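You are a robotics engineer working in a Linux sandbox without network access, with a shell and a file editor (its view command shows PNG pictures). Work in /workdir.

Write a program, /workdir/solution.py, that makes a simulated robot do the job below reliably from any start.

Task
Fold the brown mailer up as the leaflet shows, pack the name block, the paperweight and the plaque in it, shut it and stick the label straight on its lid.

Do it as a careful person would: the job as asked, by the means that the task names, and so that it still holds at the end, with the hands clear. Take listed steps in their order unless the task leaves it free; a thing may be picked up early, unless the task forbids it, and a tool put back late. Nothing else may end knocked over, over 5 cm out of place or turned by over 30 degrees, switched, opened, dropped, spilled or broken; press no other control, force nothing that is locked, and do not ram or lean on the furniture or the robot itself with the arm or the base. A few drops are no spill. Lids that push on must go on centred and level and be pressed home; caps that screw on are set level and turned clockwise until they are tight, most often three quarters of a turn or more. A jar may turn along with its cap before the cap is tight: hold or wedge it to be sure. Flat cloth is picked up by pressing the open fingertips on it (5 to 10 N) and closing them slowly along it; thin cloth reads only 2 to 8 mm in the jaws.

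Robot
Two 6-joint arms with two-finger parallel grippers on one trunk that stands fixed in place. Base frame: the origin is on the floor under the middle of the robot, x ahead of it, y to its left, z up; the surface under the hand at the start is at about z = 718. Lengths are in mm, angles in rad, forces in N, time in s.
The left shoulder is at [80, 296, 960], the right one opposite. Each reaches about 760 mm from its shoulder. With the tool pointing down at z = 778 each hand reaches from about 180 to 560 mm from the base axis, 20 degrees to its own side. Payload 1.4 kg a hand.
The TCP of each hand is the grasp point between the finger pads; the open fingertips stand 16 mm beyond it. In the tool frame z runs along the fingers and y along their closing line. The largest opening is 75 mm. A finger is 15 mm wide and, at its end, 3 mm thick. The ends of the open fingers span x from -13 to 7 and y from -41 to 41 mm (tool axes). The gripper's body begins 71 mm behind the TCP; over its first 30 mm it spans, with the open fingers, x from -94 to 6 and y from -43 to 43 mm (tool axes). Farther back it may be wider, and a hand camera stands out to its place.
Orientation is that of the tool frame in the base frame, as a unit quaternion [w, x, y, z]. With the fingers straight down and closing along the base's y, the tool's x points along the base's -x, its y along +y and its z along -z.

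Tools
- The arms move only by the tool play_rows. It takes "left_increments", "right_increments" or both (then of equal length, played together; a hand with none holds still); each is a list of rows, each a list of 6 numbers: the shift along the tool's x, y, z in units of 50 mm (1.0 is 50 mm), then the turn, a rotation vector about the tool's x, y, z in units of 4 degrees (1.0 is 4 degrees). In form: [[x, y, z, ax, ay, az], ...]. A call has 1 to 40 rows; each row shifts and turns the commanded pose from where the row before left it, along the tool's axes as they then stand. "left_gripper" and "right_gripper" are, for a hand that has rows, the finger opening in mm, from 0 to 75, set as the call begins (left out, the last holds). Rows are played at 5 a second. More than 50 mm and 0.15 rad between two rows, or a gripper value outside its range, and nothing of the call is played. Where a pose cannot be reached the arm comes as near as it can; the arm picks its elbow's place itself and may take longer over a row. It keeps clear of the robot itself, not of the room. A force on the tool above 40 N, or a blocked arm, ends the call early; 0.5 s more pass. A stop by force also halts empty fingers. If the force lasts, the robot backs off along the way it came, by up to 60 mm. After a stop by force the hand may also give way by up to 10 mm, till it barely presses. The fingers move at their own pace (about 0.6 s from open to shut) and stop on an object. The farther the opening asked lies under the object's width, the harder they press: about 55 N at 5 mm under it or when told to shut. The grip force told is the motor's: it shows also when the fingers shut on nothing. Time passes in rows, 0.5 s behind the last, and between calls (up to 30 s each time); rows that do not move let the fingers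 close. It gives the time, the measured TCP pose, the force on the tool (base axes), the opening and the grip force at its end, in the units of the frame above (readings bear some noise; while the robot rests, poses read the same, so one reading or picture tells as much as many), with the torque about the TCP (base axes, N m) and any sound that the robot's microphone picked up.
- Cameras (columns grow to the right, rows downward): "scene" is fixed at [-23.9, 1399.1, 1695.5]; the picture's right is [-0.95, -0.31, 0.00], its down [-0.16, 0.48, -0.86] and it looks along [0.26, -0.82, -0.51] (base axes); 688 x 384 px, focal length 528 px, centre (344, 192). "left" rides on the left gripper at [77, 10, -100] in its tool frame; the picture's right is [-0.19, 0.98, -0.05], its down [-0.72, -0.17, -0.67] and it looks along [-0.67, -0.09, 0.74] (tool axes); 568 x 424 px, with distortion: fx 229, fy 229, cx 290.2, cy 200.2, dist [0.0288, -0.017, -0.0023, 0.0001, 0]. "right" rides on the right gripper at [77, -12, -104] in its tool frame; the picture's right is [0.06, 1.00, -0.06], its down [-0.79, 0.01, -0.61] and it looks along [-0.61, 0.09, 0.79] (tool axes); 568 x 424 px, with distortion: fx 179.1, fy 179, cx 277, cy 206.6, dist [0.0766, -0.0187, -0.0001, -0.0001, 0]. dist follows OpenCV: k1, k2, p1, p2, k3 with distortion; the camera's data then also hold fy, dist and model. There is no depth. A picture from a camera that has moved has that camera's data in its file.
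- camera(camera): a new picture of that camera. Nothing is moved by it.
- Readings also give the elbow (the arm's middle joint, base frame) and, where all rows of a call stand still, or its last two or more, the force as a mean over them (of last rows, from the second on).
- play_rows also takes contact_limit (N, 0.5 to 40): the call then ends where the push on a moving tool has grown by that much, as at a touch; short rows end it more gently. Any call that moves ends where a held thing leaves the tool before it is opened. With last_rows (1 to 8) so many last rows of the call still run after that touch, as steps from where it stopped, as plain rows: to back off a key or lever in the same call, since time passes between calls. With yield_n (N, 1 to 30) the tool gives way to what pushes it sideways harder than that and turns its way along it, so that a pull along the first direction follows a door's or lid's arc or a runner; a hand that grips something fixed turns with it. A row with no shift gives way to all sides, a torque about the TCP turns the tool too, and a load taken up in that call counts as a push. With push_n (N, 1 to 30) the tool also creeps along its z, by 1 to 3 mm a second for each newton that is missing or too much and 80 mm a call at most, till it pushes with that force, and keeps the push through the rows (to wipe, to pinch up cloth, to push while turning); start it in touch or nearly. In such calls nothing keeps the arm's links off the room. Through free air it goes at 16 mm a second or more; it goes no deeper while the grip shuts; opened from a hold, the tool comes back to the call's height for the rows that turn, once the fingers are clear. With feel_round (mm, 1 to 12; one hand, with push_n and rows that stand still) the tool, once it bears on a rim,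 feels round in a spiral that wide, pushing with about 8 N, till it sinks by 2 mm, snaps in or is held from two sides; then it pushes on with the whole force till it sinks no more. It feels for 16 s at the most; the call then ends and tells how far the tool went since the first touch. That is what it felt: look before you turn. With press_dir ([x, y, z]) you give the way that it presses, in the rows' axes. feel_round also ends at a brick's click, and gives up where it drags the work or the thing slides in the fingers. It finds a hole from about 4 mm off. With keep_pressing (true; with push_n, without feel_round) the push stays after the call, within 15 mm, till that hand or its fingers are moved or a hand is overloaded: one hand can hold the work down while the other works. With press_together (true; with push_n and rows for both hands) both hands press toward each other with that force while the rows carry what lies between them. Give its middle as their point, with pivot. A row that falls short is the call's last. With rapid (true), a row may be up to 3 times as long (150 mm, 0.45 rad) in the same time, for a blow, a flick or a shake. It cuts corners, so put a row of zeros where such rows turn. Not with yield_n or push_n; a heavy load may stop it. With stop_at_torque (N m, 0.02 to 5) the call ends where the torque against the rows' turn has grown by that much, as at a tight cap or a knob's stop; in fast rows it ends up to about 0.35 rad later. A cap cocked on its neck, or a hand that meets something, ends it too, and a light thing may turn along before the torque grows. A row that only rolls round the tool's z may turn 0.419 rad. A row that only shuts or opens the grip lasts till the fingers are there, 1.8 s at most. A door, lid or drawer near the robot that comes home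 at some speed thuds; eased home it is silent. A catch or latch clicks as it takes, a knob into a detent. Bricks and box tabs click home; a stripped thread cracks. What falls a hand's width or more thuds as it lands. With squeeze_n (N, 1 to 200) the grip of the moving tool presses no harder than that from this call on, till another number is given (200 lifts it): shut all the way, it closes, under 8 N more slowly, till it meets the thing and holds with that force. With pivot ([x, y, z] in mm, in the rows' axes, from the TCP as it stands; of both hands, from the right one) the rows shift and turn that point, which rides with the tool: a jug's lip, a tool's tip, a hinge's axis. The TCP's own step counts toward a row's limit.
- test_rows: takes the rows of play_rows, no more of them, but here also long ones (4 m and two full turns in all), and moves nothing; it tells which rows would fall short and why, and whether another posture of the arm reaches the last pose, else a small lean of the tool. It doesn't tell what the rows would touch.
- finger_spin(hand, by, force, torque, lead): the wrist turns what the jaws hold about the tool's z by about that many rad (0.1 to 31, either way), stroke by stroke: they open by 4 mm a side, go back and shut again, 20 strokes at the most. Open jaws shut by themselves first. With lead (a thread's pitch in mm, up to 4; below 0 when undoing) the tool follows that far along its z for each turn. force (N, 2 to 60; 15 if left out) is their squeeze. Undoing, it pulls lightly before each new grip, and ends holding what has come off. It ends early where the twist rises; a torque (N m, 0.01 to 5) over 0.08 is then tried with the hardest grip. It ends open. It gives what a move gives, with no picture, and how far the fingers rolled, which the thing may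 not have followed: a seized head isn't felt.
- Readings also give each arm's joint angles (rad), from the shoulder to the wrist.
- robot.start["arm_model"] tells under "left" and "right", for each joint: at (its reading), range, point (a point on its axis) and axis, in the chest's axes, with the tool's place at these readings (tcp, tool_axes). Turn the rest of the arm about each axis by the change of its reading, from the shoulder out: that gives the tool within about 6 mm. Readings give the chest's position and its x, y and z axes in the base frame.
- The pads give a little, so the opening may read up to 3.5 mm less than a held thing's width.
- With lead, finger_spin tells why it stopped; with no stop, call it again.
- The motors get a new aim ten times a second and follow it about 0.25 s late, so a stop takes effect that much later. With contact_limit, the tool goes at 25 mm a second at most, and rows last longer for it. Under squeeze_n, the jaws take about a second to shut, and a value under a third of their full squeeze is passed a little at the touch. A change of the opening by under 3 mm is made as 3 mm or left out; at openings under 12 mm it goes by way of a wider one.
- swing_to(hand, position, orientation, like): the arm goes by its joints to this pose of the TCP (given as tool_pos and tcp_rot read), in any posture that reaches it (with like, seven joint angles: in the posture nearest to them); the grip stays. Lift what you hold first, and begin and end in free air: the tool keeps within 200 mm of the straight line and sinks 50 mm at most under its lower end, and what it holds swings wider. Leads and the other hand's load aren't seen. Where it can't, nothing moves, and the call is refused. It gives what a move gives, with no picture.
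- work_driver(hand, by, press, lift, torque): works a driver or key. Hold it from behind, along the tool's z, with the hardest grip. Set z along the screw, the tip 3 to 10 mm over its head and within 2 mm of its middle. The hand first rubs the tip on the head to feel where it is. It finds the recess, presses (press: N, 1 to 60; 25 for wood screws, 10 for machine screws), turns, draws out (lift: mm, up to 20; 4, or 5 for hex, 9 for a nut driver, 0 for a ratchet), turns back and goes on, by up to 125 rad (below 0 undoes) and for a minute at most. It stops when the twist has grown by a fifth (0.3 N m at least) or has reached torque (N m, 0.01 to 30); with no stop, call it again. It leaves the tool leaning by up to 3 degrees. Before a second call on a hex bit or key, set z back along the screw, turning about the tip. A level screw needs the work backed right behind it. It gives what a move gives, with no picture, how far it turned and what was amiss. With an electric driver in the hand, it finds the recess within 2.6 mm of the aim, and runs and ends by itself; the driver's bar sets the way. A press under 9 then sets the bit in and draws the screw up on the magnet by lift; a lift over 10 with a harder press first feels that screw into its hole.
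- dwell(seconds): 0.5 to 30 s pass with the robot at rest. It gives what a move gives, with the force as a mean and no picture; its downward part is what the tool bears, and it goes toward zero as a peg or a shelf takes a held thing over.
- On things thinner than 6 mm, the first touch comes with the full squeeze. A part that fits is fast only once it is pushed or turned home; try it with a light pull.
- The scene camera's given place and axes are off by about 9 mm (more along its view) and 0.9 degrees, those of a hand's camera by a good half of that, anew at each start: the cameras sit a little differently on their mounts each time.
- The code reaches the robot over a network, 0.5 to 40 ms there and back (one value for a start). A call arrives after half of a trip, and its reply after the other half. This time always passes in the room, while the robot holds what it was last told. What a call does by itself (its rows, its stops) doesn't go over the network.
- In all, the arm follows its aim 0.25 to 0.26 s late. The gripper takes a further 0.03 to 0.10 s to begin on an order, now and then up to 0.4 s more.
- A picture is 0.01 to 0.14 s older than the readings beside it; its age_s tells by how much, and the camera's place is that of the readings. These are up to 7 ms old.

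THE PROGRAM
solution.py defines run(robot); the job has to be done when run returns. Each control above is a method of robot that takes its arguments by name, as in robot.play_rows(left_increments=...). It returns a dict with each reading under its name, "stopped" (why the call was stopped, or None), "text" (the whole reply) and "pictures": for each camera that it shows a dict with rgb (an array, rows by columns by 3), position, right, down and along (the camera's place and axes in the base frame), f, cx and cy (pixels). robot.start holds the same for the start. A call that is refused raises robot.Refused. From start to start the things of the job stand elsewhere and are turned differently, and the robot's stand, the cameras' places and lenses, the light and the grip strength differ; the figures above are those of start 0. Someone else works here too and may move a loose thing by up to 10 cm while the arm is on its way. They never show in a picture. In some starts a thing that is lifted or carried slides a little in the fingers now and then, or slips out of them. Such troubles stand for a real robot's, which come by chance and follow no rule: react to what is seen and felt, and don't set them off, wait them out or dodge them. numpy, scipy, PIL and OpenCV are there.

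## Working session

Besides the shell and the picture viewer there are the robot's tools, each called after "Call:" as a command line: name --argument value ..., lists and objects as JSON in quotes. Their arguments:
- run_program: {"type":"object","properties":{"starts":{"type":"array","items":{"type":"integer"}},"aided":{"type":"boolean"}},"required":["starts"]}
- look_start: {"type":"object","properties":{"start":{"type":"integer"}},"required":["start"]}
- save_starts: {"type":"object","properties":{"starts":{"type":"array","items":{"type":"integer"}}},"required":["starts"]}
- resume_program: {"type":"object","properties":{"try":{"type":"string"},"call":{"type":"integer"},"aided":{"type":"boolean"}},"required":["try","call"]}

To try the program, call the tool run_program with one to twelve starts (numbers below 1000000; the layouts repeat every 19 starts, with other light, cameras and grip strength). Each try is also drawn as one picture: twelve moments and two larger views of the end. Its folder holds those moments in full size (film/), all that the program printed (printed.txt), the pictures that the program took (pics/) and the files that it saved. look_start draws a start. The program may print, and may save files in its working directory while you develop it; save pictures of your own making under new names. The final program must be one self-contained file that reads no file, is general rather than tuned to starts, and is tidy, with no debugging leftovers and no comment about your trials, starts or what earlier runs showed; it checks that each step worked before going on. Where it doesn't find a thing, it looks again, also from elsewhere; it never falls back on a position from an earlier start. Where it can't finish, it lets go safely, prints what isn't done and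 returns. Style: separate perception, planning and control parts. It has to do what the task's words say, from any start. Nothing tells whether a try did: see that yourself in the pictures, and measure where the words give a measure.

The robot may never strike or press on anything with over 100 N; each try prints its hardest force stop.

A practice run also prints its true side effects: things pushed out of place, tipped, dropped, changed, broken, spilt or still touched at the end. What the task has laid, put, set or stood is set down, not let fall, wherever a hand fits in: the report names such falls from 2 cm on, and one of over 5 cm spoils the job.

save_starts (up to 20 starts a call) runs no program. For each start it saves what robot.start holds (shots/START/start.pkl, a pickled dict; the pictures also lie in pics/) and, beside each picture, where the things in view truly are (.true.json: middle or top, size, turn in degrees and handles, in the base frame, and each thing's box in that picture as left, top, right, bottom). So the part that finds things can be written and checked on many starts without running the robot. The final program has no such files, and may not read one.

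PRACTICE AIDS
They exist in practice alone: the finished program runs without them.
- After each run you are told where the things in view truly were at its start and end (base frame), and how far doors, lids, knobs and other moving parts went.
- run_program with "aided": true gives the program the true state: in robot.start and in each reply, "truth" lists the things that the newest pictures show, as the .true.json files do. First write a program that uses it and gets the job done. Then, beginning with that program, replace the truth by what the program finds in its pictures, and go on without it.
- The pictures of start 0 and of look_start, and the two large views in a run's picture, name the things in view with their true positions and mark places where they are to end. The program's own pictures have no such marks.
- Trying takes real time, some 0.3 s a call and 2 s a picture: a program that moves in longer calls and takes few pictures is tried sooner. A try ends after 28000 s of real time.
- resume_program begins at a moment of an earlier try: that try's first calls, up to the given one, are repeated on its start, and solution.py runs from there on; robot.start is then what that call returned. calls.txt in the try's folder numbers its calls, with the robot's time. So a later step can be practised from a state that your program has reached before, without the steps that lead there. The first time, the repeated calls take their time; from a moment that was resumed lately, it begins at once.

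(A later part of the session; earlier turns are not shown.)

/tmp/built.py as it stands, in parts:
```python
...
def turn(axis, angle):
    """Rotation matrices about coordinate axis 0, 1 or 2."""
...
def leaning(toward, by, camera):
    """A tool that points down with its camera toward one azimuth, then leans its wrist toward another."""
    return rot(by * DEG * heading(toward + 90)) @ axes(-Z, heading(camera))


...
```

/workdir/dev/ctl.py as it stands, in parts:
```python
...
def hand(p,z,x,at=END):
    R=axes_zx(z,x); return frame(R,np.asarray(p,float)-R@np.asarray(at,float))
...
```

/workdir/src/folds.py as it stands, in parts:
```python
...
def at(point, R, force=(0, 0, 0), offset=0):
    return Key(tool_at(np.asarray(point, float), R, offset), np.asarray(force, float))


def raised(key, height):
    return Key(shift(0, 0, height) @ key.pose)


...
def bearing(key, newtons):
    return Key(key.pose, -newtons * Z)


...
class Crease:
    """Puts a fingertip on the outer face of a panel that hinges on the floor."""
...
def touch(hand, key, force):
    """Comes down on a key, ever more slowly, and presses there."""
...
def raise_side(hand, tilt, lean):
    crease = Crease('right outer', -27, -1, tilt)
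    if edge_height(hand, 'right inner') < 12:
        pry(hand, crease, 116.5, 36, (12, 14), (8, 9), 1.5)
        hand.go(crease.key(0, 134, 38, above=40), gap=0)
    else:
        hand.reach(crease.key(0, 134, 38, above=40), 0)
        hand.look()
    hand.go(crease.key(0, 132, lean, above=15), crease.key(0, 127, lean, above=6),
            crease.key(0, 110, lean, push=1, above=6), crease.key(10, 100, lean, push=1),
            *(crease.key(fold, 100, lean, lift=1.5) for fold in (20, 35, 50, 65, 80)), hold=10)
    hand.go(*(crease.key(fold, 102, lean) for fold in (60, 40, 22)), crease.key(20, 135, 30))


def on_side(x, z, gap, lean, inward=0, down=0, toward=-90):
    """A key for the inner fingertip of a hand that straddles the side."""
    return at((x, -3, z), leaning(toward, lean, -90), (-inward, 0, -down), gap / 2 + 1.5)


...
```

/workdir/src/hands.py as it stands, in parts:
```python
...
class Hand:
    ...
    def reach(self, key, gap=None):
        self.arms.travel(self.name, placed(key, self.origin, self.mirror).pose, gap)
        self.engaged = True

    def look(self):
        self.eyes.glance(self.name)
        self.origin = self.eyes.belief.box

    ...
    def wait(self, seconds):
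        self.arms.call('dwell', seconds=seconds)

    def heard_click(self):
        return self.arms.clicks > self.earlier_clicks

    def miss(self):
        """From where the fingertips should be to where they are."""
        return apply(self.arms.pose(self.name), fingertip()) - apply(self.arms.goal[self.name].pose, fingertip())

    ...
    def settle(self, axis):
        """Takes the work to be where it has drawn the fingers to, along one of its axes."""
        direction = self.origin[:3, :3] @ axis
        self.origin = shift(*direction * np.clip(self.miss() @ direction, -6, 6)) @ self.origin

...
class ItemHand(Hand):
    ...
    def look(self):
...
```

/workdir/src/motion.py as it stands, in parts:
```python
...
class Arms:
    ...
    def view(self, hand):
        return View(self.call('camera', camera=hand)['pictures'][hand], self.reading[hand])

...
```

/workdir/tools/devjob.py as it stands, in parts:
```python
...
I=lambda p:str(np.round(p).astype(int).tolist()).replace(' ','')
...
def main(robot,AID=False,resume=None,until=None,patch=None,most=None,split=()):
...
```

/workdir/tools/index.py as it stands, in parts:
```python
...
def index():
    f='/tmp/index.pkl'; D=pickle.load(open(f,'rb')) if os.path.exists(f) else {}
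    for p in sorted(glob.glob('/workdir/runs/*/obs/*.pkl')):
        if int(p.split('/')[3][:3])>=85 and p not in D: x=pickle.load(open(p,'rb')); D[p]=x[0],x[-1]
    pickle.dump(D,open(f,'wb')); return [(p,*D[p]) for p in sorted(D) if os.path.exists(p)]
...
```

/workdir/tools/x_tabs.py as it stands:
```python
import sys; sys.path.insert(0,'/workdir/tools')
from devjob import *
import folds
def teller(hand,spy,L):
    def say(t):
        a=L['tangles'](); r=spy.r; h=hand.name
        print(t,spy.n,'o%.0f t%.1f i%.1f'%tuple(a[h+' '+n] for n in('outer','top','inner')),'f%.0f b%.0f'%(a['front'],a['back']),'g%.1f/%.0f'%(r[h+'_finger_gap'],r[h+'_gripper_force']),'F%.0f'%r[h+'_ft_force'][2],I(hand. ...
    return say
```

```bash
cd /workdir && cat > solution.py <<'E'
import sys; sys.path.insert(0,'/workdir/tools')
from x_tabs import *
import steps as S
def patch(job,spy,L):
    old=folds.fold_side
    def fold_side(hand,tilt,lean):
        if not isinstance(hand,Hand): return old(hand,tilt,lean)
        def key(x, z, gap, *load, **more): return on_side(x, z, gap, lean, *load, **more)
        say=teller(hand,spy,L)
        crease = Crease('right outer', -27, -1, tilt)
        hand.reach(crease.key(15, 135, 30), 0)
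        hand.look()
        hand.go(crease.key(12, 104, 40), *(crease.key(fold, radius, 38, lift=1.5)
                                           for fold, radius in ((24, 86), (40, 76), (55, 70), (68, 70))),
                key(95, 72, 0, 2, toward=-55), step=15)
        for x,z,i,d in ((80,74,5,1),(73,69,6,4),(69,62,5,6),(67,54,5,7),(66,48,5,8),(66,42,4,8),(66,35,3,7),(66,28,2,6),(66,23,0,4)):
            hand.go(key(x, z, 28, i, d),gap=28,step=4,squeeze_n=200); say(z)
        hand.go(key(70, 22, 20), key(78.5, 26, 10), gap=0, step=3, hold=4,squeeze_n=20); say('pinch')
        hand.go(key(78.5, 26, 10), gap=0, hold=4,squeeze_n=40); say('pinch')
        hand.settle(X)
        hand.go(key(77, 26, 14), gap=14, hold=3); say('open')
        for g in (10,9.5,10,9.5):
            hand.go(key(78.5, 28, 10), gap=g, hold=7); say(g)
            hand.go(key(78.5, 28, 10, 0, 6),key(78.5, 14, 10, 0, 8), step=2, hold=1); say('  stroke')
            if hand.heard_click(): break
            hand.go(key(77, 20, 14), gap=14, hold=1); hand.go(key(77, 28, 14)); say('open')
        hand.go(key(69, 20, 30), gap=30, hold=2,squeeze_n=200); hand.go(key(69, 70, 30)); say('off')
        raise KeyboardInterrupt
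    S.fold_side=fold_side
def run(robot): main(robot,resume='108_start58/at439',patch=patch,most=1)
E
```

```text
(no output)
```

Call:
resume_program --try "108_start58" --call 439 --aided true

```text
start 58: the program ran to its end; ended at 1254 s after 60 calls; force stops 0; side effects: none; picture: runs/114_start58/film.png
truly, at the start (base frame, mm): brown mailer middle [268.0, 51.0, 714.0], turned -99.0 degrees; name block middle [263.0, 327.0, 722.0], turned -121.0 degrees; brown mailer inside top [272.0, 50.0, 716.0], turned -99.0 degrees; paperweight middle [461.0, 191.0, 721.0], turned -138.0 degrees; plaque middle [355.0, 290.0, 721.0], turned -44.0 degrees; label middle [353.0, -410.0, 788.0], turned -89.0 degrees; brown mailer right outer wall middle [250.0, -64.0, 714.0], turned to -0.0 degrees (shut 90.0, open 0.0); brown mailer right wall top middle [246.0, -94.0, 714.0], turned to 0.0 degrees (shut 90.0, open 0.0); brown mailer right back ear middle [330.0, -68.0, 714.0], turned to 0.0 degrees (shut 90.0, open 0.0); brown mailer right inner wall middle [241.0, -124.0, 714.0], turned to 0.0 degrees (shut 90.0, open 0.0); brown mailer right front ear middle [173.0, -44.0, 714.0], turned to -0.0 degrees (shut 90.0, open 0.0); brown mailer back wall middle [348.0, 39.0, 714.0], turned to -0.0 degrees (shut 90.0, open 0.0); brown mailer front wall middle [188.0, 63.0, 714.0], turned to 0.0 degrees (shut 90.0, open 0.0); brown mailer left inner wall middle [295.0, 226.0, 714.0], turned to 0.0 degrees (shut 90.0, open 0.0); brown mailer left wall top middle [290.0, 196.0, 714.0], turned to 0.0 degrees (shut 90.0, open 0.0); brown mailer right lid wing middle [413.0, -69.0, 714.0], turned to 0.0 degrees (shut 90.0, open 0.0)
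truly, at the end (base frame, mm): brown mailer middle [430.0, 43.0, 714.0], turned -90.0 degrees; name block middle [263.0, 327.0, 722.0], turned -121.0 degrees; brown mailer inside top [434.0, 43.0, 716.0], turned -90.0 degrees; paperweight middle [437.0, 427.0, 721.0], turned -142.0 degrees; plaque middle [355.0, 290.0, 721.0], turned -44.0 degrees; label middle [353.0, -410.0, 788.0], turned -89.0 degrees; label feeder middle [396.0, -409.0, 750.0], turned -89.0 degrees; brown mailer left inner wall middle [431.0, 208.0, 758.0], turned to 1.1 degrees (shut 90.0, open 0.0); brown mailer left wall top middle [431.0, 184.0, 739.0], turned to 11.1 degrees (shut 90.0, open 0.0); brown mailer left front ear middle [397.0, 129.0, 743.0], turned to 89.1 degrees (shut 90.0, open 0.0); brown mailer left lid wing middle [522.0, 139.0, 812.0], turned to 0.0 degrees (shut 90.0, open 0.0); brown mailer left outer wall middle [431.0, 157.0, 726.0], turned to 25.0 degrees (shut 90.0, open 0.0); brown mailer left back ear middle [465.0, 129.0, 743.0], turned to 86.9 degrees (shut 90.0, open 0.0); brown mailer right wall top middle [429.0, -79.0, 761.0], turned to 41.9 degrees (shut 90.0, open 0.0); brown mailer right inner wall middle [429.0, -54.0, 773.0], turned to 66.3 degrees (shut 90.0, open 0.0); brown mailer front wall middle [373.0, 44.0, 741.0], turned to 82.0 degrees (shut 90.0, open 0.0)
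truly, parts that move: brown mailer right outer wall turns from 90 (shut) to 0 (open) degrees: -0 at the start, -0 to 92.4 on the way, 51.4 at the end; brown mailer right wall top turns from 90 (shut) to 0 (open) degrees: 0 at the start, 0 to 78.3 on the way, 41.9 at the end; brown mailer right back ear turns from 90 (shut) to 0 (open) degrees: 0 at the start, 0 to 104.4 on the way, 85.3 at the end; brown mailer right inner wall turns from 90 (shut) to 0 (open) degrees: 0 at the start, 0 to 111.5 on the way, 66.3 at the end; brown mailer right front ear turns from 90 (shut) to 0 (open) degrees: -0 at the start, -0 to 107.2 on the way, 87.6 at the end; brown mailer back wall turns from 90 (shut) to 0 (open) degrees: -0 at the start, -0 to 92.1 on the way, 81.5 at the end; brown mailer front wall turns from 90 (shut) to 0 (open) degrees: 0 at the start, 0 to 89.6 on the way, 82 at the end; brown mailer left inner wall turns from 90 (shut) to 0 (open) degrees: 0 at the start, 0 to 2.1 on the way, 1.1 at the end
74 464 o91 t29.4 i5.9 f82 b81 g27.7/0 F1 [-1,8,1] 
69 465 o92 t49.7 i9.6 f82 b81 g27.7/0 F4 [-1,9,-1] 
62 466 o92 t71.8 i9.4 f82 b81 g27.8/0 F4 [-1,9,-2] 
54 467 o92 t78.3 i18.6 f82 b81 g27.7/0 F9 [-1,9,0] 
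48 468 o92 t71.2 i44.2 f82 b81 g28.2/1 F9 [0,12,-1] 
42 469 o89 t71.0 i68.9 f82 b81 g26.4/3 F4 [-1,9,-4] 
35 470 o88 t75.4 i72.5 f82 b81 g26.3/1 F4 [-2,7,-4] 
28 471 o88 t76.3 i77.2 f82 b81 g26.4/1 F4 [-2,7,-4] 
23 472 o88 t76.2 i81.0 f82 b81 g26.3/1 F2 [-1,5,-3] 
pinch 473 o90 t69.1 i110.9 f82 b82 g8.8/22 F-8 [0,2,-4] 
pinch 474 o90 t69.0 i111.0 f82 b82 g8.6/37 F-6 [0,2,-4] 
open 475 o89 t66.4 i106.1 f82 b82 g13.8/1 F-0 [-1,3,-2] 
10 476 o90 t68.5 i111.5 f82 b82 g8.5/42 F-6 [0,0,-2] 
  stroke 477 o90 t68.5 i111.5 f82 b82 g8.5/42 F29 [-3,-3,4] 
open 479 o90 t66.2 i110.0 f82 b82 g11.4/0 F-2 [-1,1,-1] 
9.5 480 o90 t68.6 i111.4 f82 b82 g9.0/14 F0 [-1,0,-1] 
  stroke 481 o90 t68.9 i111.1 f82 b82 g10.1/1 F2 [-8,-2,-8] 
open 483 o89 t64.0 i107.5 f82 b82 g14.4/1 F-3 [-2,2,-3] 
10 484 o90 t67.0 i107.8 f82 b82 g13.1/1 F-2 [-1,0,-1] 
  stroke 485 o90 t70.0 i110.1 f82 b82 g9.2/5 F8 [0,-1,-3] 
open 487 o89 t64.5 i106.9 f82 b82 g14.4/0 F-0 [1,2,-2] 
9.5 488 o90 t67.2 i109.3 f82 b82 g12.3/4 F-0 [0,1,-1] 
  stroke 489 o90 t69.9 i110.1 f82 b82 g9.2/6 F9 [0,-1,-2] 
open 491 o89 t64.0 i106.9 f82 b82 g14.4/1 F-4 [1,2,0] 
off 493 o56 t42.3 i67.1 f82 b82 g30.4/0 F-2 [0,-1,-1]
```

```bash
cd /workdir && python - <<'E'
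s=open('solution.py').read()
a=s.index("        for x,z,i,d in"); b=s.index("        raise KeyboardInterrupt")
s=s[:a]+'''        def path(*p):
            for x,z,i,d in p: hand.go(key(x, z, 28, i, d),gap=28,step=4,squeeze_n=200); say((x,z))
        path((80,74,5,1),(73,69,6,4),(69,61,4,6),(78,60,2,7),(88,57,2,7),(98,53,2,7),(106,47,2,7),(111,42,2,7))
        hand.wait(6); say('wait'); job.arms.view('right'); job.arms.view('left')
        path((98,55,2,5),(88,59,2,5),(78,61,2,5),(66,58,3,5),(60,48,2,5),(58,38,1,4),(62,23,0,3))
        hand.go(key(70, 22, 20), key(78.5, 26, 10), gap=0, step=3, hold=4,squeeze_n=200); say('pinch')
        hand.settle(X)
        hand.go(key(77, 26, 14), gap=14, hold=3); say('open')
        hand.go(key(69, 20, 30), gap=30, hold=2,squeeze_n=200); hand.go(key(69, 70, 30)); say('off')
        k=at((83,0,57),leaning(0,0,0))
        hand.go(raised(k,20),gap=0,hold=2)
        touch(hand,k,7); say(7)
        for f in (12,18,25): hand.go(bearing(k,f),hold=1); say(f)
'''+s[b:]
open('solution.py','w').write(s)
E
```

```text
(no output)
```

Call:
resume_program --try "108_start58" --call 439 --aided true

```text
start 58: the program ran to its end; ended at 1252 s after 61 calls; force stops 1, the hardest at 40 N; side effects: none; picture: runs/115_start58/film.png
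truly, at the start (base frame, mm): brown mailer middle [268.0, 51.0, 714.0], turned -99.0 degrees; name block middle [263.0, 327.0, 722.0], turned -121.0 degrees; brown mailer inside top [272.0, 50.0, 716.0], turned -99.0 degrees; paperweight middle [461.0, 191.0, 721.0], turned -138.0 degrees; plaque middle [355.0, 290.0, 721.0], turned -44.0 degrees; label middle [353.0, -410.0, 788.0], turned -89.0 degrees; brown mailer right outer wall middle [250.0, -64.0, 714.0], turned to -0.0 degrees (shut 90.0, open 0.0); brown mailer right wall top middle [246.0, -94.0, 714.0], turned to 0.0 degrees (shut 90.0, open 0.0); brown mailer right back ear middle [330.0, -68.0, 714.0], turned to 0.0 degrees (shut 90.0, open 0.0); brown mailer right inner wall middle [241.0, -124.0, 714.0], turned to 0.0 degrees (shut 90.0, open 0.0); brown mailer right front ear middle [173.0, -44.0, 714.0], turned to -0.0 degrees (shut 90.0, open 0.0); brown mailer back wall middle [348.0, 39.0, 714.0], turned to -0.0 degrees (shut 90.0, open 0.0); brown mailer front wall middle [188.0, 63.0, 714.0], turned to 0.0 degrees (shut 90.0, open 0.0); brown mailer left inner wall middle [295.0, 226.0, 714.0], turned to 0.0 degrees (shut 90.0, open 0.0); brown mailer left wall top middle [290.0, 196.0, 714.0], turned to 0.0 degrees (shut 90.0, open 0.0); brown mailer right lid wing middle [413.0, -69.0, 714.0], turned to 0.0 degrees (shut 90.0, open 0.0)
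truly, at the end (base frame, mm): brown mailer middle [430.0, 46.0, 714.0], turned -90.0 degrees; name block middle [263.0, 327.0, 722.0], turned -121.0 degrees; brown mailer inside top [434.0, 46.0, 716.0], turned -90.0 degrees; paperweight middle [437.0, 427.0, 721.0], turned -142.0 degrees; plaque middle [355.0, 290.0, 721.0], turned -44.0 degrees; label middle [353.0, -410.0, 788.0], turned -89.0 degrees; label feeder middle [396.0, -409.0, 750.0], turned -89.0 degrees; brown mailer left inner wall middle [431.0, 211.0, 758.0], turned to 1.1 degrees (shut 90.0, open 0.0); brown mailer left wall top middle [431.0, 187.0, 740.0], turned to 11.2 degrees (shut 90.0, open 0.0); brown mailer left front ear middle [397.0, 131.0, 743.0], turned to 89.0 degrees (shut 90.0, open 0.0); brown mailer left lid wing middle [521.0, 142.0, 812.0], turned to 0.0 degrees (shut 90.0, open 0.0); brown mailer left outer wall middle [431.0, 159.0, 726.0], turned to 25.1 degrees (shut 90.0, open 0.0); brown mailer left back ear middle [465.0, 132.0, 743.0], turned to 86.9 degrees (shut 90.0, open 0.0); brown mailer right wall top middle [430.0, -77.0, 760.0], turned to 46.2 degrees (shut 90.0, open 0.0); brown mailer right inner wall middle [430.0, -51.0, 773.0], turned to 63.4 degrees (shut 90.0, open 0.0); brown mailer front wall middle [373.0, 46.0, 741.0], turned to 82.2 degrees (shut 90.0, open 0.0)
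truly, parts that move: brown mailer right outer wall turns from 90 (shut) to 0 (open) degrees: -0 at the start, -0 to 92.3 on the way, 50.6 at the end; brown mailer right wall top turns from 90 (shut) to 0 (open) degrees: 0 at the start, 0 to 85.4 on the way, 46.2 at the end; brown mailer right back ear turns from 90 (shut) to 0 (open) degrees: 0 at the start, 0 to 103.9 on the way, 85.3 at the end; brown mailer right inner wall turns from 90 (shut) to 0 (open) degrees: 0 at the start, 0 to 112.3 on the way, 63.4 at the end; brown mailer right front ear turns from 90 (shut) to 0 (open) degrees: -0 at the start, -0 to 106.4 on the way, 88.2 at the end; brown mailer back wall turns from 90 (shut) to 0 (open) degrees: -0 at the start, -0 to 92.1 on the way, 81.5 at the end; brown mailer front wall turns from 90 (shut) to 0 (open) degrees: 0 at the start, 0 to 89.8 on the way, 82.2 at the end; brown mailer left inner wall turns from 90 (shut) to 0 (open) degrees: 0 at the start, 0 to 2.1 on the way, 1.1 at the end
(80, 74) 464 o91 t30.5 i6.4 f82 b81 g27.7/0 F1 [-1,10,1] 
(73, 69) 465 o92 t48.2 i9.6 f82 b81 g27.7/0 F4 [-1,10,-1] 
(69, 61) 466 o92 t74.1 i9.6 f82 b81 g27.9/0 F5 [-1,9,-2] 
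(78, 60) 467 o88 t82.8 i9.9 f82 b81 g28.1/0 F3 [1,10,-3] 
(88, 57) 468 o85 t85.3 i11.9 f82 b81 g28.2/1 F5 [1,17,-1] 
(98, 53) 469 o85 t85.4 i13.2 f82 b81 g28.3/2 F8 [1,26,2] 
(106, 47) 470 o85 t82.0 i28.0 f82 b82 g28.6/3 F10 [1,33,4] 
(111, 42) 471 o87 t74.9 i65.8 f82 b82 g28.7/4 F7 [1,36,3] 
wait 472 o87 t75.7 i67.9 f82 b82 g28.6/4 F4 [1,36,2] 
(98, 55) 475 o80 t68.0 i48.3 f82 b82 g28.3/1 F4 [1,19,1] 
(88, 59) 476 o77 t66.9 i46.8 f82 b82 g27.9/0 F4 [-1,9,-2] 
(78, 61) 477 o75 t64.6 i46.2 f82 b82 g27.9/0 F2 [-3,3,-3] 
(66, 58) 478 o85 t64.9 i46.5 f82 b81 g28.1/0 F1 [-3,6,-4] 
(60, 48) 479 o89 t72.2 i52.1 f82 b81 g28.1/0 F3 [-3,3,-2] 
(58, 38) 480 o89 t78.9 i61.3 f82 b82 g28.2/2 F3 [-2,1,-2] 
(62, 23) 481 o88 t80.4 i73.6 f82 b82 g28.1/0 F3 [0,1,-1] 
pinch 485 o90 t67.7 i112.3 f82 b82 g8.5/51 F-5 [1,3,-2] 
open 486 o89 t67.8 i104.4 f82 b82 g14.6/1 F-2 [0,3,-2] 
off 488 o56 t46.5 i64.1 f82 b82 g29.6/0 F-2 [-2,1,-2] 
7 491 o51 t46.2 i63.4 f82 b82 g0.0/39 F18 [0,0,6] 
12 492 o51 t46.2 i63.4 f82 b82 g0.0/39 F24 [-1,1,5] 
18 493 o51 t46.2 i63.4 f82 b82 g0.0/39 F27 [-3,1,1] 
25 494 o51 t46.2 i63.4 f82 b82 g0.0/40 F30 [-5,0,-4]
```

```bash
cd /workdir && python - <<'E'
s=open('solution.py').read()
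s=s.replace("path((80,74,5,1),(73,69,6,4),(69,61,4,6),(78,60,2,7),(88,57,2,7),(98,53,2,7),(106,47,2,7),(111,42,2,7))","path((80,74,3,1),(73,69,4,3),(69,61,2,5),(81,63,1,5),(96,63,1,5),(111,58,1.5,5),(109,50,2,5),(109,45,2,5),(110,41,2,5))")
s=s.replace("path((98,55,2,5),(88,59,2,5),(78,61,2,5),(66,58,3,5),(60,48,2,5),(58,38,1,4),(62,23,0,3))","path((109,55,2,4),(95,61,2,4),(79,61,2,4),(66,57,1,4),(60,48,1,4),(58,38,1,4),(62,23,0,3))")
s=s.replace("        k=at((83,0,57)","        if L['tangles']()['right outer']<85: raise KeyboardInterrupt\n        k=at((83,0,57)")
open('solution.py','w').write(s)
s=open('tools/x_tabs.py').read()
s=s.replace("I(hand.miss())","I(hand.origin[:3,:3].T@hand.miss()*[hand.mirror,1,1])")
open('tools/x_tabs.py','w').write(s)
E
```

```text
(no output)
```

Call:
resume_program --try "108_start58" --call 439 --aided true

```text
start 58: the program ran to its end; ended at 1244 s after 56 calls; force stops 2, the hardest at 42 N; side effects: none; picture: runs/116_start58/film.png
truly, at the start (base frame, mm): brown mailer middle [268.0, 51.0, 714.0], turned -99.0 degrees; name block middle [263.0, 327.0, 722.0], turned -121.0 degrees; brown mailer inside top [272.0, 50.0, 716.0], turned -99.0 degrees; paperweight middle [461.0, 191.0, 721.0], turned -138.0 degrees; plaque middle [355.0, 290.0, 721.0], turned -44.0 degrees; label middle [353.0, -410.0, 788.0], turned -89.0 degrees; brown mailer right outer wall middle [250.0, -64.0, 714.0], turned to -0.0 degrees (shut 90.0, open 0.0); brown mailer right wall top middle [246.0, -94.0, 714.0], turned to 0.0 degrees (shut 90.0, open 0.0); brown mailer right back ear middle [330.0, -68.0, 714.0], turned to 0.0 degrees (shut 90.0, open 0.0); brown mailer right inner wall middle [241.0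, -124.0, 714.0], turned to 0.0 degrees (shut 90.0, open 0.0); brown mailer right front ear middle [173.0, -44.0, 714.0], turned to -0.0 degrees (shut 90.0, open 0.0); brown mailer back wall middle [348.0, 39.0, 714.0], turned to -0.0 degrees (shut 90.0, open 0.0); brown mailer front wall middle [188.0, 63.0, 714.0], turned to 0.0 degrees (shut 90.0, open 0.0); brown mailer left inner wall middle [295.0, 226.0, 714.0], turned to 0.0 degrees (shut 90.0, open 0.0); brown mailer left wall top middle [290.0, 196.0, 714.0], turned to 0.0 degrees (shut 90.0, open 0.0); brown mailer right lid wing middle [413.0, -69.0, 714.0], turned to 0.0 degrees (shut 90.0, open 0.0)
truly, at the end (base frame, mm): brown mailer middle [433.0, 46.0, 714.0], turned -89.0 degrees; name block middle [263.0, 327.0, 722.0], turned -121.0 degrees; brown mailer inside top [437.0, 46.0, 716.0], turned -89.0 degrees; paperweight middle [437.0, 427.0, 721.0], turned -142.0 degrees; plaque middle [355.0, 290.0, 721.0], turned -44.0 degrees; label middle [353.0, -410.0, 788.0], turned -89.0 degrees; brown mailer left inner wall middle [429.0, 211.0, 758.0], turned to 1.1 degrees (shut 90.0, open 0.0); label feeder middle [396.0, -409.0, 750.0], turned -89.0 degrees; brown mailer left wall top middle [429.0, 187.0, 740.0], turned to 11.2 degrees (shut 90.0, open 0.0); brown mailer left front ear middle [397.0, 130.0, 743.0], turned to 88.9 degrees (shut 90.0, open 0.0); brown mailer left outer wall middle [430.0, 159.0, 726.0], turned to 25.3 degrees (shut 90.0, open 0.0); brown mailer left lid wing middle [521.0, 145.0, 812.0], turned to 0.0 degrees (shut 90.0, open 0.0); brown mailer left back ear middle [465.0, 133.0, 743.0], turned to 86.9 degrees (shut 90.0, open 0.0); brown mailer front wall middle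 [376.0, 44.0, 741.0], turned to 83.7 degrees (shut 90.0, open 0.0); brown mailer right inner wall middle [435.0, -59.0, 787.0], turned to 1.5 degrees (shut 90.0, open 0.0); brown mailer right wall top middle [436.0, -74.0, 761.0], turned to 66.7 degrees (shut 90.0, open 0.0)
truly, parts that move: brown mailer right outer wall turns from 90 (shut) to 0 (open) degrees: -0 at the start, -0 to 91.8 on the way, 52.2 at the end; brown mailer right wall top turns from 90 (shut) to 0 (open) degrees: 0 at the start, 0 to 113.7 on the way, 66.7 at the end; brown mailer right back ear turns from 90 (shut) to 0 (open) degrees: 0 at the start, 0 to 119.2 on the way, 85.3 at the end; brown mailer right inner wall turns from 90 (shut) to 0 (open) degrees: 0 at the start, 0 to 10 on the way, 1.5 at the end; brown mailer right front ear turns from 90 (shut) to 0 (open) degrees: -0 at the start, -0 to 104.9 on the way, 89.2 at the end; brown mailer back wall turns from 90 (shut) to 0 (open) degrees: -0 at the start, -0 to 92.1 on the way, 81.3 at the end; brown mailer front wall turns from 90 (shut) to 0 (open) degrees: 0 at the start, 0 to 89.8 on the way, 83.7 at the end; brown mailer left inner wall turns from 90 (shut) to 0 (open) degrees: 0 at the start, 0 to 2.1 on the way, 1.1 at the end
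(80, 74) 464 o90 t26.5 i4.9 f82 b81 g27.9/0 F2 [-6,0,1] 
(73, 69) 465 o91 t45.7 i9.7 f82 b81 g27.8/0 F4 [-8,0,0] 
(69, 61) 466 o91 t71.0 i9.7 f82 b81 g27.9/0 F5 [-7,0,-1] 
(81, 63) 467 o80 t81.4 i10.0 f82 b81 g27.9/0 F2 [-6,1,-2] 
(96, 63) 468 o60 t87.2 i8.3 f82 b81 g27.9/0 F2 [-3,0,-3] 
(111, 58) 469 o51 t76.8 i4.4 f82 b81 g27.8/0 F2 [0,-2,-3] 
(109, 50) 470 o46 t105.8 i4.4 f82 b81 g27.8/0 F6 [0,-3,-3] 
(109, 45) 471 o38 t110.6 i2.3 f82 b82 g27.6/0 F7 [6,-3,-2] 
(110, 41) 472 o32 t113.6 i2.7 f82 b82 g27.6/0 F6 [9,-3,-3] 
wait 473 o32 t113.7 i2.7 f82 b82 g27.6/0 F5 [9,-3,-3] 
(109, 55) 476 o49 t94.2 i2.7 f82 b81 g27.9/0 F-1 [0,-2,-3] 
(95, 61) 477 o67 t85.8 i2.7 f82 b79 g27.9/0 F2 [-1,-2,-2] 
(79, 61) 478 o83 t86.5 i2.7 f82 b78 g27.9/0 F3 [-1,-2,-2] 
(66, 57) 479 o91 t84.5 i2.7 f83 b81 g27.8/0 F9 [3,-3,0] 
(60, 48) 480 o92 t84.5 i3.9 f82 b81 g27.4/0 F27 [9,-3,7] 
(58, 38) 484 o91 t85.1 i4.7 f83 b82 g27.9/0 F11 [13,-1,20] 
(62, 23) 485 o92 t85.3 i5.3 f83 b83 g27.7/0 F30 [12,-2,27] 
pinch 486 o84 t91.1 i1.6 f83 b82 g0.0/39 F19 [0,5,30] 
open 487 o84 t90.4 i3.5 f83 b82 g14.0/0 F16 [3,7,30] 
off 489 o59 t70.8 i1.8 f84 b82 g30.0/0 F-2 [14,0,17]
```

```bash
cd /workdir && python - <<'E'
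s=open('solution.py').read()
s=s.replace("key(x, z, 28, i, d),gap=28","key(x, z, 44, i, d),gap=44")
s=s.replace("(81,63,1,5),(96,63,1,5),(111,58,1.5,5),(109,50,2,5),(109,45,2,5),(110,41,2,5))","(81,63,1,5),(95,62,1,5),(100,56,1.5,5),(103,50,2,5))")
s=s.replace("; job.arms.view('right'); job.arms.view('left')","")
s=s.replace("path((109,55,2,4),(95,61,2,4),(79,61,2,4),(66,57,1,4),(60,48,1,4),(58,38,1,4),(62,23,0,3))","""path((108,70,0,0),(85,72,2,0),(68,68,3,1),(59,61,3,3),(56,51,2,5))
        hand.go(key(53, 38, 38, 0, 3), gap=38, step=5); say(38)
        hand.go(key(58, 23, 33, 0, 3), gap=33, step=5, hold=1); say(23)""")
open('solution.py','w').write(s)
E
```

```text
(no output)
```

Call:
resume_program --try "108_start58" --call 439 --aided true

```text
start 58: the program ran to its end; ended at 1239 s after 49 calls; force stops 0; side effects: none; picture: runs/117_start58/film.png
truly, at the start (base frame, mm): brown mailer middle [268.0, 51.0, 714.0], turned -99.0 degrees; name block middle [263.0, 327.0, 722.0], turned -121.0 degrees; brown mailer inside top [272.0, 50.0, 716.0], turned -99.0 degrees; paperweight middle [461.0, 191.0, 721.0], turned -138.0 degrees; plaque middle [355.0, 290.0, 721.0], turned -44.0 degrees; label middle [353.0, -410.0, 788.0], turned -89.0 degrees; brown mailer right outer wall middle [250.0, -64.0, 714.0], turned to -0.0 degrees (shut 90.0, open 0.0); brown mailer right wall top middle [246.0, -94.0, 714.0], turned to 0.0 degrees (shut 90.0, open 0.0); brown mailer right back ear middle [330.0, -68.0, 714.0], turned to 0.0 degrees (shut 90.0, open 0.0); brown mailer right inner wall middle [241.0, -124.0, 714.0], turned to 0.0 degrees (shut 90.0, open 0.0); brown mailer right front ear middle [173.0, -44.0, 714.0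], turned to -0.0 degrees (shut 90.0, open 0.0); brown mailer back wall middle [348.0, 39.0, 714.0], turned to -0.0 degrees (shut 90.0, open 0.0); brown mailer front wall middle [188.0, 63.0, 714.0], turned to 0.0 degrees (shut 90.0, open 0.0); brown mailer left inner wall middle [295.0, 226.0, 714.0], turned to 0.0 degrees (shut 90.0, open 0.0); brown mailer left wall top middle [290.0, 196.0, 714.0], turned to 0.0 degrees (shut 90.0, open 0.0); brown mailer right lid wing middle [413.0, -69.0, 714.0], turned to 0.0 degrees (shut 90.0, open 0.0)
truly, at the end (base frame, mm): brown mailer middle [431.0, 44.0, 714.0], turned -90.0 degrees; name block middle [263.0, 327.0, 722.0], turned -121.0 degrees; brown mailer inside top [435.0, 44.0, 716.0], turned -90.0 degrees; paperweight middle [437.0, 427.0, 721.0], turned -142.0 degrees; plaque middle [355.0, 290.0, 721.0], turned -44.0 degrees; label middle [353.0, -410.0, 788.0], turned -89.0 degrees; label feeder middle [396.0, -409.0, 750.0], turned -89.0 degrees; brown mailer left inner wall middle [431.0, 209.0, 758.0], turned to 1.1 degrees (shut 90.0, open 0.0); brown mailer left wall top middle [431.0, 185.0, 740.0], turned to 11.2 degrees (shut 90.0, open 0.0); brown mailer left front ear middle [397.0, 129.0, 743.0], turned to 89.0 degrees (shut 90.0, open 0.0); brown mailer left lid wing middle [522.0, 141.0, 812.0], turned to 0.0 degrees (shut 90.0, open 0.0); brown mailer left outer wall middle [431.0, 157.0, 726.0], turned to 25.1 degrees (shut 90.0, open 0.0); brown mailer left back ear middle [465.0, 130.0, 743.0], turned to 86.9 degrees (shut 90.0, open 0.0); brown mailer right wall top middle [431.0, -79.0, 760.0], turned to 56.1 degrees (shut 90.0, open 0.0); brown mailer right inner wall middle [431.0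, -52.0, 770.0], turned to 58.2 degrees (shut 90.0, open 0.0); brown mailer front wall middle [374.0, 44.0, 741.0], turned to 81.6 degrees (shut 90.0, open 0.0)
truly, parts that move: brown mailer right outer wall turns from 90 (shut) to 0 (open) degrees: -0 at the start, -0 to 91.7 on the way, 50.5 at the end; brown mailer right wall top turns from 90 (shut) to 0 (open) degrees: 0 at the start, 0 to 100.5 on the way, 56.1 at the end; brown mailer right back ear turns from 90 (shut) to 0 (open) degrees: 0 at the start, 0 to 99.3 on the way, 85.3 at the end; brown mailer right inner wall turns from 90 (shut) to 0 (open) degrees: 0 at the start, 0 to 112 on the way, 58.2 at the end; brown mailer right front ear turns from 90 (shut) to 0 (open) degrees: -0 at the start, -0 to 99.9 on the way, 85.9 at the end; brown mailer back wall turns from 90 (shut) to 0 (open) degrees: -0 at the start, -0 to 92.1 on the way, 81.3 at the end; brown mailer front wall turns from 90 (shut) to 0 (open) degrees: 0 at the start, 0 to 89.4 on the way, 81.6 at the end; brown mailer left inner wall turns from 90 (shut) to 0 (open) degrees: 0 at the start, 0 to 2.1 on the way, 1.1 at the end
(80, 74) 464 o91 t29.0 i6.0 f82 b81 g44.1/0 F3 [-7,-1,1] 
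(73, 69) 465 o92 t45.8 i9.9 f81 b81 g44.1/0 F5 [-7,-1,0] 
(69, 61) 466 o92 t72.3 i9.9 f81 b81 g44.2/0 F4 [-6,-1,-1] 
(81, 63) 467 o80 t80.8 i9.9 f81 b81 g44.3/0 F3 [-5,0,-3] 
(95, 62) 468 o63 t89.8 i9.5 f81 b81 g44.2/0 F1 [-4,0,-3] 
(100, 56) 469 o60 t97.3 i7.5 f81 b81 g44.1/0 F8 [-6,0,-1] 
(103, 50) 470 o60 t99.6 i4.7 f81 b81 g43.9/0 F19 [-9,0,3] 
wait 471 o60 t100.5 i4.7 f81 b82 g44.1/0 F16 [-9,0,3] 
(108, 70) 472 o55 t63.3 i2.0 f81 b82 g44.3/0 F-0 [0,-1,-1] 
(85, 72) 473 o72 t68.6 i1.9 f81 b82 g44.2/0 F-0 [-5,2,1] 
(68, 68) 474 o85 t72.5 i2.2 f81 b81 g44.2/0 F1 [-9,1,1] 
(59, 61) 475 o88 t80.4 i7.7 f82 b81 g44.2/0 F3 [-7,1,-1] 
(56, 51) 476 o88 t82.6 i25.0 f82 b82 g44.2/0 F5 [-5,0,-1] 
38 477 o88 t82.8 i44.4 f82 b82 g38.2/0 F4 [-2,2,0] 
23 478 o88 t80.8 i68.2 f82 b82 g33.1/0 F3 [-1,2,-1] 
pinch 479 o90 t68.0 i112.0 f82 b82 g8.5/51 F-7 [-2,2,-3] 
open 480 o90 t69.6 i103.7 f82 b82 g14.6/0 F-2 [-3,1,-3] 
off 482 o51 t56.1 i58.2 f82 b82 g29.6/0 F-3 [1,-2,-3]
```

```bash
cd /workdir && cp solution.py tools/x_over.py && cat > solution.py <<'E'
import sys; sys.path.insert(0,'/workdir/tools')
from x_tabs import *
def patch(job,spy,L):
    old=folds.set_tabs
    def tabs(hand,lean):
        if not isinstance(hand,Hand): return old(hand,lean)
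        def key(x,z,gap,down=0): return on_side(x,z,gap,lean,0,down)
        def wedge(z,out,down,gap=13):
            R=turn(1,-np.arctan2(gap-9.5,55-z))@leaning(-90,lean,-90)
            return at((78,-3,z),R,(out,0,-down),gap/2+1.5)
        say=teller(hand,spy,L)
        hand.go(key(70, 22, 20), key(78.5, 26, 10), gap=0, step=3, hold=4, squeeze_n=200); say('pinch')
        hand.settle(X)
        hand.go(wedge(26,0,0),gap=13,hold=3); say('open'); g=spy.r[hand.name+'_finger_gap']
        for out,z in ((2,32),(4,32),(6,32),(9,32),(2,40),(4,40),(6,20),(10,20)):
            hand.go(wedge(z-8,-2,0,g),wedge(z,-2,0,g),wedge(z,out,0,g),step=3); say((out,z))
            hand.go(wedge(z,out,5+2*out,g),wedge(z-10,out,5+2*out,g), step=1.5, hold=2); say('  stroke')
            if hand.heard_click(): break
        hand.go(key(69, 20, 30), gap=30, hold=2,squeeze_n=200); hand.go(key(69, 70, 30)); say('off')
        raise KeyboardInterrupt
    folds.set_tabs=tabs
def run(robot): main(robot,resume='108_start58/at439',patch=patch,most=1)
E
```

```text
(no output)
```

Call:
resume_program --try "108_start58" --call 439 --aided true

```text
start 58: the program ran to its end; ended at 1261 s after 53 calls; force stops 0; side effects: none; picture: runs/118_start58/film.png
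truly, at the start (base frame, mm): brown mailer middle [268.0, 51.0, 714.0], turned -99.0 degrees; name block middle [263.0, 327.0, 722.0], turned -121.0 degrees; brown mailer inside top [272.0, 50.0, 716.0], turned -99.0 degrees; paperweight middle [461.0, 191.0, 721.0], turned -138.0 degrees; plaque middle [355.0, 290.0, 721.0], turned -44.0 degrees; label middle [353.0, -410.0, 788.0], turned -89.0 degrees; brown mailer right outer wall middle [250.0, -64.0, 714.0], turned to -0.0 degrees (shut 90.0, open 0.0); brown mailer right wall top middle [246.0, -94.0, 714.0], turned to 0.0 degrees (shut 90.0, open 0.0); brown mailer right back ear middle [330.0, -68.0, 714.0], turned to 0.0 degrees (shut 90.0, open 0.0); brown mailer right inner wall middle [241.0, -124.0, 714.0], turned to 0.0 degrees (shut 90.0, open 0.0); brown mailer right front ear middle [173.0, -44.0, 714.0], turned to -0.0 degrees (shut 90.0, open 0.0); brown mailer back wall middle [348.0, 39.0, 714.0], turned to -0.0 degrees (shut 90.0, open 0.0); brown mailer front wall middle [188.0, 63.0, 714.0], turned to 0.0 degrees (shut 90.0, open 0.0); brown mailer left inner wall middle [295.0, 226.0, 714.0], turned to 0.0 degrees (shut 90.0, open 0.0); brown mailer left wall top middle [290.0, 196.0, 714.0], turned to 0.0 degrees (shut 90.0, open 0.0); brown mailer right lid wing middle [413.0, -69.0, 714.0], turned to 0.0 degrees (shut 90.0, open 0.0)
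truly, at the end (base frame, mm): brown mailer middle [429.0, 32.0, 714.0], turned -90.0 degrees; name block middle [263.0, 327.0, 722.0], turned -121.0 degrees; brown mailer inside top [433.0, 32.0, 716.0], turned -90.0 degrees; paperweight middle [437.0, 427.0, 721.0], turned -142.0 degrees; plaque middle [355.0, 290.0, 721.0], turned -44.0 degrees; label middle [353.0, -410.0, 788.0], turned -89.0 degrees; label feeder middle [396.0, -409.0, 750.0], turned -89.0 degrees; brown mailer left inner wall middle [430.0, 199.0, 756.0], turned to 0.4 degrees (shut 90.0, open 0.0); brown mailer left wall top middle [430.0, 174.0, 738.0], turned to 10.1 degrees (shut 90.0, open 0.0); brown mailer left front ear middle [395.0, 118.0, 743.0], turned to 88.8 degrees (shut 90.0, open 0.0); brown mailer left lid wing middle [521.0, 129.0, 812.0], turned to 0.0 degrees (shut 90.0, open 0.0); brown mailer left outer wall middle [430.0, 146.0, 725.0], turned to 23.9 degrees (shut 90.0, open 0.0); brown mailer right wall top middle [429.0, -90.0, 761.0], turned to 40.4 degrees (shut 90.0, open 0.0); brown mailer left back ear middle [464.0, 118.0, 743.0], turned to 86.8 degrees (shut 90.0, open 0.0); brown mailer right inner wall middle [429.0, -65.0, 772.0], turned to 70.5 degrees (shut 90.0, open 0.0); brown mailer right front ear middle [395.0, -53.0, 743.0], turned to 89.1 degrees (shut 90.0, open 0.0)
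truly, parts that move: brown mailer right outer wall turns from 90 (shut) to 0 (open) degrees: -0 at the start, -0 to 92.2 on the way, 51.3 at the end; brown mailer right wall top turns from 90 (shut) to 0 (open) degrees: 0 at the start, 0 to 75.7 on the way, 40.4 at the end; brown mailer right back ear turns from 90 (shut) to 0 (open) degrees: 0 at the start, 0 to 103 on the way, 85.3 at the end; brown mailer right inner wall turns from 90 (shut) to 0 (open) degrees: 0 at the start, 0 to 118.5 on the way, 70.5 at the end; brown mailer right front ear turns from 90 (shut) to 0 (open) degrees: -0 at the start, -0 to 103.5 on the way, 89.1 at the end; brown mailer back wall turns from 90 (shut) to 0 (open) degrees: -0 at the start, -0 to 92.1 on the way, 81.3 at the end; brown mailer front wall turns from 90 (shut) to 0 (open) degrees: 0 at the start, 0 to 89.4 on the way, 81.4 at the end; brown mailer left inner wall turns from 90 (shut) to 0 (open) degrees: 0 at the start, 0 to 2.1 on the way, 0.4 at the end
pinch 467 o90 t66.0 i113.9 f81 b82 g8.5/51 F-7 [-1,2,-2] 
open 468 o90 t64.4 i115.3 f81 b82 g11.4/4 F-0 [-2,0,0] 
(2, 32) 469 o90 t63.0 i116.2 f81 b82 g11.7/1 F-1 [1,1,-1] 
  stroke 470 o90 t64.3 i115.5 f81 b82 g11.7/1 F1 [2,-9,-10] 
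(4, 32) 471 o90 t62.0 i117.6 f81 b82 g11.8/2 F-3 [2,-5,-3] 
  stroke 472 o90 t64.2 i115.5 f81 b82 g12.0/2 F4 [4,-13,-13] 
(6, 32) 473 o90 t61.8 i117.8 f81 b81 g12.0/2 F-4 [4,-5,-3] 
  stroke 474 o90 t64.5 i115.3 f81 b82 g12.1/3 F4 [6,-15,-16] 
(9, 32) 475 o90 t61.7 i117.9 f81 b81 g12.1/3 F-2 [9,-6,-3] 
  stroke 476 o90 t65.7 i114.1 f81 b82 g12.3/4 F9 [14,-22,-19] 
(2, 40) 477 o90 t61.0 i118.5 f81 b81 g12.0/3 F-3 [7,-10,-5] 
  stroke 478 o90 t62.6 i117.0 f81 b81 g11.7/1 F3 [8,-11,-8] 
(4, 40) 479 o90 t60.9 i118.3 f81 b81 g11.8/1 F-3 [8,-8,-3] 
  stroke 480 o90 t63.4 i116.4 f81 b81 g11.8/2 F3 [10,-13,-13] 
(6, 20) 481 o90 t62.1 i117.5 f81 b81 g11.8/2 F-2 [9,-6,-4] 
  stroke 482 o90 t63.4 i116.3 f81 b81 g11.8/2 F18 [11,-18,-11] 
(10, 20) 483 o90 t61.9 i117.7 f81 b81 g12.2/4 F-2 [14,-9,-5] 
  stroke 484 o90 t63.6 i116.1 f81 b81 g12.0/2 F26 [21,-24,-16] 
off 486 o51 t40.4 i70.5 f81 b81 g30.0/0 F-1 [0,-3,-1]
```

```bash
cd /workdir && python - <<'E'
s=open('tools/x_over.py').read()
s=s.replace("(95,62,1,5),(100,56,1.5,5),(103,50,2,5))","(96,62,1,5),(110,56,1,5),(111,46,1.5,5))")
s=s.replace("""        hand.go(key(77, 26, 14), gap=14, hold=3); say('open')
""","""        def wedge(z,out,down,gap=13):
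            R=turn(1,-np.arctan2(gap-9.5,55-z))@leaning(-90,lean,-90)
            return at((78,-3,z),R,(out,0,-down),gap/2+1.5)
        hand.go(wedge(26,0,0),gap=13,hold=3); say('open'); g=spy.r[hand.name+'_finger_gap']
        for out,z in ((2,30),(4,30),(6,30)):
            hand.go(wedge(z,out,0,g),step=3); say((out,z))
            hand.go(wedge(z,out,4,g),wedge(z-12,out,4,g), step=1.5, hold=2); say('  stroke')
            if hand.heard_click(): break
""")
open('solution.py','w').write(s)
E
```

```text
(no output)
```

Call:
resume_program --try "108_start58" --call 439 --aided true

```text
start 58: the program ran to its end; ended at 1265 s after 61 calls; force stops 0; side effects: none; picture: runs/119_start58/film.png
truly, at the start (base frame, mm): brown mailer middle [268.0, 51.0, 714.0], turned -99.0 degrees; name block middle [263.0, 327.0, 722.0], turned -121.0 degrees; brown mailer inside top [272.0, 50.0, 716.0], turned -99.0 degrees; paperweight middle [461.0, 191.0, 721.0], turned -138.0 degrees; plaque middle [355.0, 290.0, 721.0], turned -44.0 degrees; label middle [353.0, -410.0, 788.0], turned -89.0 degrees; brown mailer right outer wall middle [250.0, -64.0, 714.0], turned to -0.0 degrees (shut 90.0, open 0.0); brown mailer right wall top middle [246.0, -94.0, 714.0], turned to 0.0 degrees (shut 90.0, open 0.0); brown mailer right back ear middle [330.0, -68.0, 714.0], turned to 0.0 degrees (shut 90.0, open 0.0); brown mailer right inner wall middle [241.0, -124.0, 714.0], turned to 0.0 degrees (shut 90.0, open 0.0); brown mailer right front ear middle [173.0, -44.0, 714.0], turned to -0.0 degrees (shut 90.0, open 0.0); brown mailer back wall middle [348.0, 39.0, 714.0], turned to -0.0 degrees (shut 90.0, open 0.0); brown mailer front wall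 middle [188.0, 63.0, 714.0], turned to 0.0 degrees (shut 90.0, open 0.0); brown mailer left inner wall middle [295.0, 226.0, 714.0], turned to 0.0 degrees (shut 90.0, open 0.0); brown mailer left wall top middle [290.0, 196.0, 714.0], turned to 0.0 degrees (shut 90.0, open 0.0); brown mailer right lid wing middle [413.0, -69.0, 714.0], turned to 0.0 degrees (shut 90.0, open 0.0)
truly, at the end (base frame, mm): brown mailer middle [430.0, 42.0, 714.0], turned -90.0 degrees; name block middle [263.0, 327.0, 722.0], turned -121.0 degrees; brown mailer inside top [434.0, 42.0, 716.0], turned -90.0 degrees; paperweight middle [437.0, 427.0, 721.0], turned -142.0 degrees; plaque middle [355.0, 290.0, 721.0], turned -44.0 degrees; label middle [353.0, -410.0, 788.0], turned -89.0 degrees; label feeder middle [396.0, -409.0, 750.0], turned -89.0 degrees; brown mailer left inner wall middle [431.0, 208.0, 757.0], turned to 1.0 degrees (shut 90.0, open 0.0); brown mailer left wall top middle [431.0, 184.0, 739.0], turned to 11.0 degrees (shut 90.0, open 0.0); brown mailer left front ear middle [397.0, 128.0, 743.0], turned to 89.0 degrees (shut 90.0, open 0.0); brown mailer left lid wing middle [520.0, 139.0, 813.0], turned to 0.0 degrees (shut 90.0, open 0.0); brown mailer left outer wall middle [431.0, 156.0, 726.0], turned to 24.6 degrees (shut 90.0, open 0.0); brown mailer left back ear middle [465.0, 128.0, 743.0], turned to 86.9 degrees (shut 90.0, open 0.0); brown mailer right wall top middle [430.0, -43.0, 770.0], turned to 74.8 degrees (shut 90.0, open 0.0); brown mailer front wall middle [373.0, 43.0, 741.0], turned to 81.9 degrees (shut 90.0, open 0.0); brown mailer right front ear middle [396.0, -43.0, 743.0], turned to 89.7 degrees (shut 90.0, open 0.0)
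truly, parts that move: brown mailer right outer wall turns from 90 (shut) to 0 (open) degrees: -0 at the start, -0 to 92.8 on the way, 89.6 at the end; brown mailer right wall top turns from 90 (shut) to 0 (open) degrees: 0 at the start, 0 to 111.1 on the way, 74.8 at the end; brown mailer right back ear turns from 90 (shut) to 0 (open) degrees: 0 at the start, 0 to 109.6 on the way, 89.4 at the end; brown mailer right inner wall turns from 90 (shut) to 0 (open) degrees: 0 at the start, 0 to 111.4 on the way, 104.2 at the end; brown mailer right front ear turns from 90 (shut) to 0 (open) degrees: -0 at the start, -0 to 109 on the way, 89.7 at the end; brown mailer back wall turns from 90 (shut) to 0 (open) degrees: -0 at the start, -0 to 92.1 on the way, 82.3 at the end; brown mailer front wall turns from 90 (shut) to 0 (open) degrees: 0 at the start, 0 to 89.8 on the way, 81.9 at the end; brown mailer left inner wall turns from 90 (shut) to 0 (open) degrees: 0 at the start, 0 to 2.1 on the way, 1 at the end
(80, 74) 464 o91 t30.2 i6.5 f82 b81 g44.1/0 F3 [-7,-1,1] 
(73, 69) 465 o92 t47.6 i10.0 f82 b81 g44.1/0 F4 [-8,-2,0] 
(69, 61) 466 o91 t73.1 i10.0 f82 b81 g44.2/0 F5 [-6,-1,-2] 
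(81, 63) 467 o81 t80.9 i9.7 f82 b81 g44.3/0 F2 [-6,0,-2] 
(96, 62) 468 o62 t90.9 i9.6 f82 b81 g44.2/0 F1 [-4,0,-3] 
(110, 56) 469 o42 t95.4 i8.3 f82 b81 g44.2/0 F3 [0,-1,-3] 
(111, 46) 470 o32 t110.9 i5.7 f82 b82 g43.9/0 F8 [2,-2,-2] 
wait 471 o32 t111.1 i5.7 f82 b82 g43.9/0 F7 [2,-2,-2] 
(108, 70) 472 o51 t69.1 i1.9 f82 b80 g44.3/0 F-2 [0,-2,-2] 
(85, 72) 473 o69 t75.5 i1.9 f82 b78 g44.2/0 F2 [-6,1,0] 
(68, 68) 474 o80 t80.0 i2.3 f82 b78 g44.2/0 F1 [-11,2,1] 
(59, 61) 475 o84 t81.5 i8.9 f82 b78 g44.2/0 F3 [-9,0,0] 
(56, 51) 476 o91 t74.3 i23.4 f82 b80 g44.3/0 F6 [-11,1,1] 
38 477 o93 t53.1 i66.9 f81 b80 g38.4/0 F7 [-6,3,2] 
23 478 o88 t71.6 i75.3 f81 b80 g33.5/1 F3 [-3,2,-1] 
pinch 479 o90 t68.6 i111.4 f81 b81 g8.5/47 F-7 [-2,3,-3] 
open 480 o90 t68.8 i109.4 f82 b81 g13.0/3 F-0 [-2,0,-1] 
(2, 30) 481 o90 t69.2 i110.4 f82 b81 g12.9/2 F-2 [0,-1,-3] 
  stroke 482 o90 t70.1 i109.9 f82 b82 g12.6/0 F0 [2,-3,-7] 
(4, 30) 483 o90 t69.7 i110.3 f82 b82 g13.1/3 F-6 [3,-5,-7] 
  stroke 484 o90 t71.0 i109.1 f82 b82 g12.7/1 F2 [3,-4,-6] 
(6, 30) 485 o90 t70.6 i109.5 f82 b82 g13.1/3 F-6 [5,-6,-7] 
  stroke 486 o90 t71.6 i108.6 f82 b82 g12.9/2 F4 [6,-5,-5] 
off 488 o90 t72.9 i106.0 f82 b82 g29.9/0 F-2 [0,-1,-2] 
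7 491 o90 t74.4 i104.6 f82 b82 g0.0/39 F18 [0,1,5] 
12 492 o90 t74.4 i104.6 f82 b82 g0.0/40 F22 [-1,0,4] 
18 493 o90 t74.4 i104.6 f82 b82 g0.0/40 F27 [-1,-2,1] 
25 494 o90 t74.4 i104.6 f82 b82 g0.0/40 F30 [-1,-5,-5]
```

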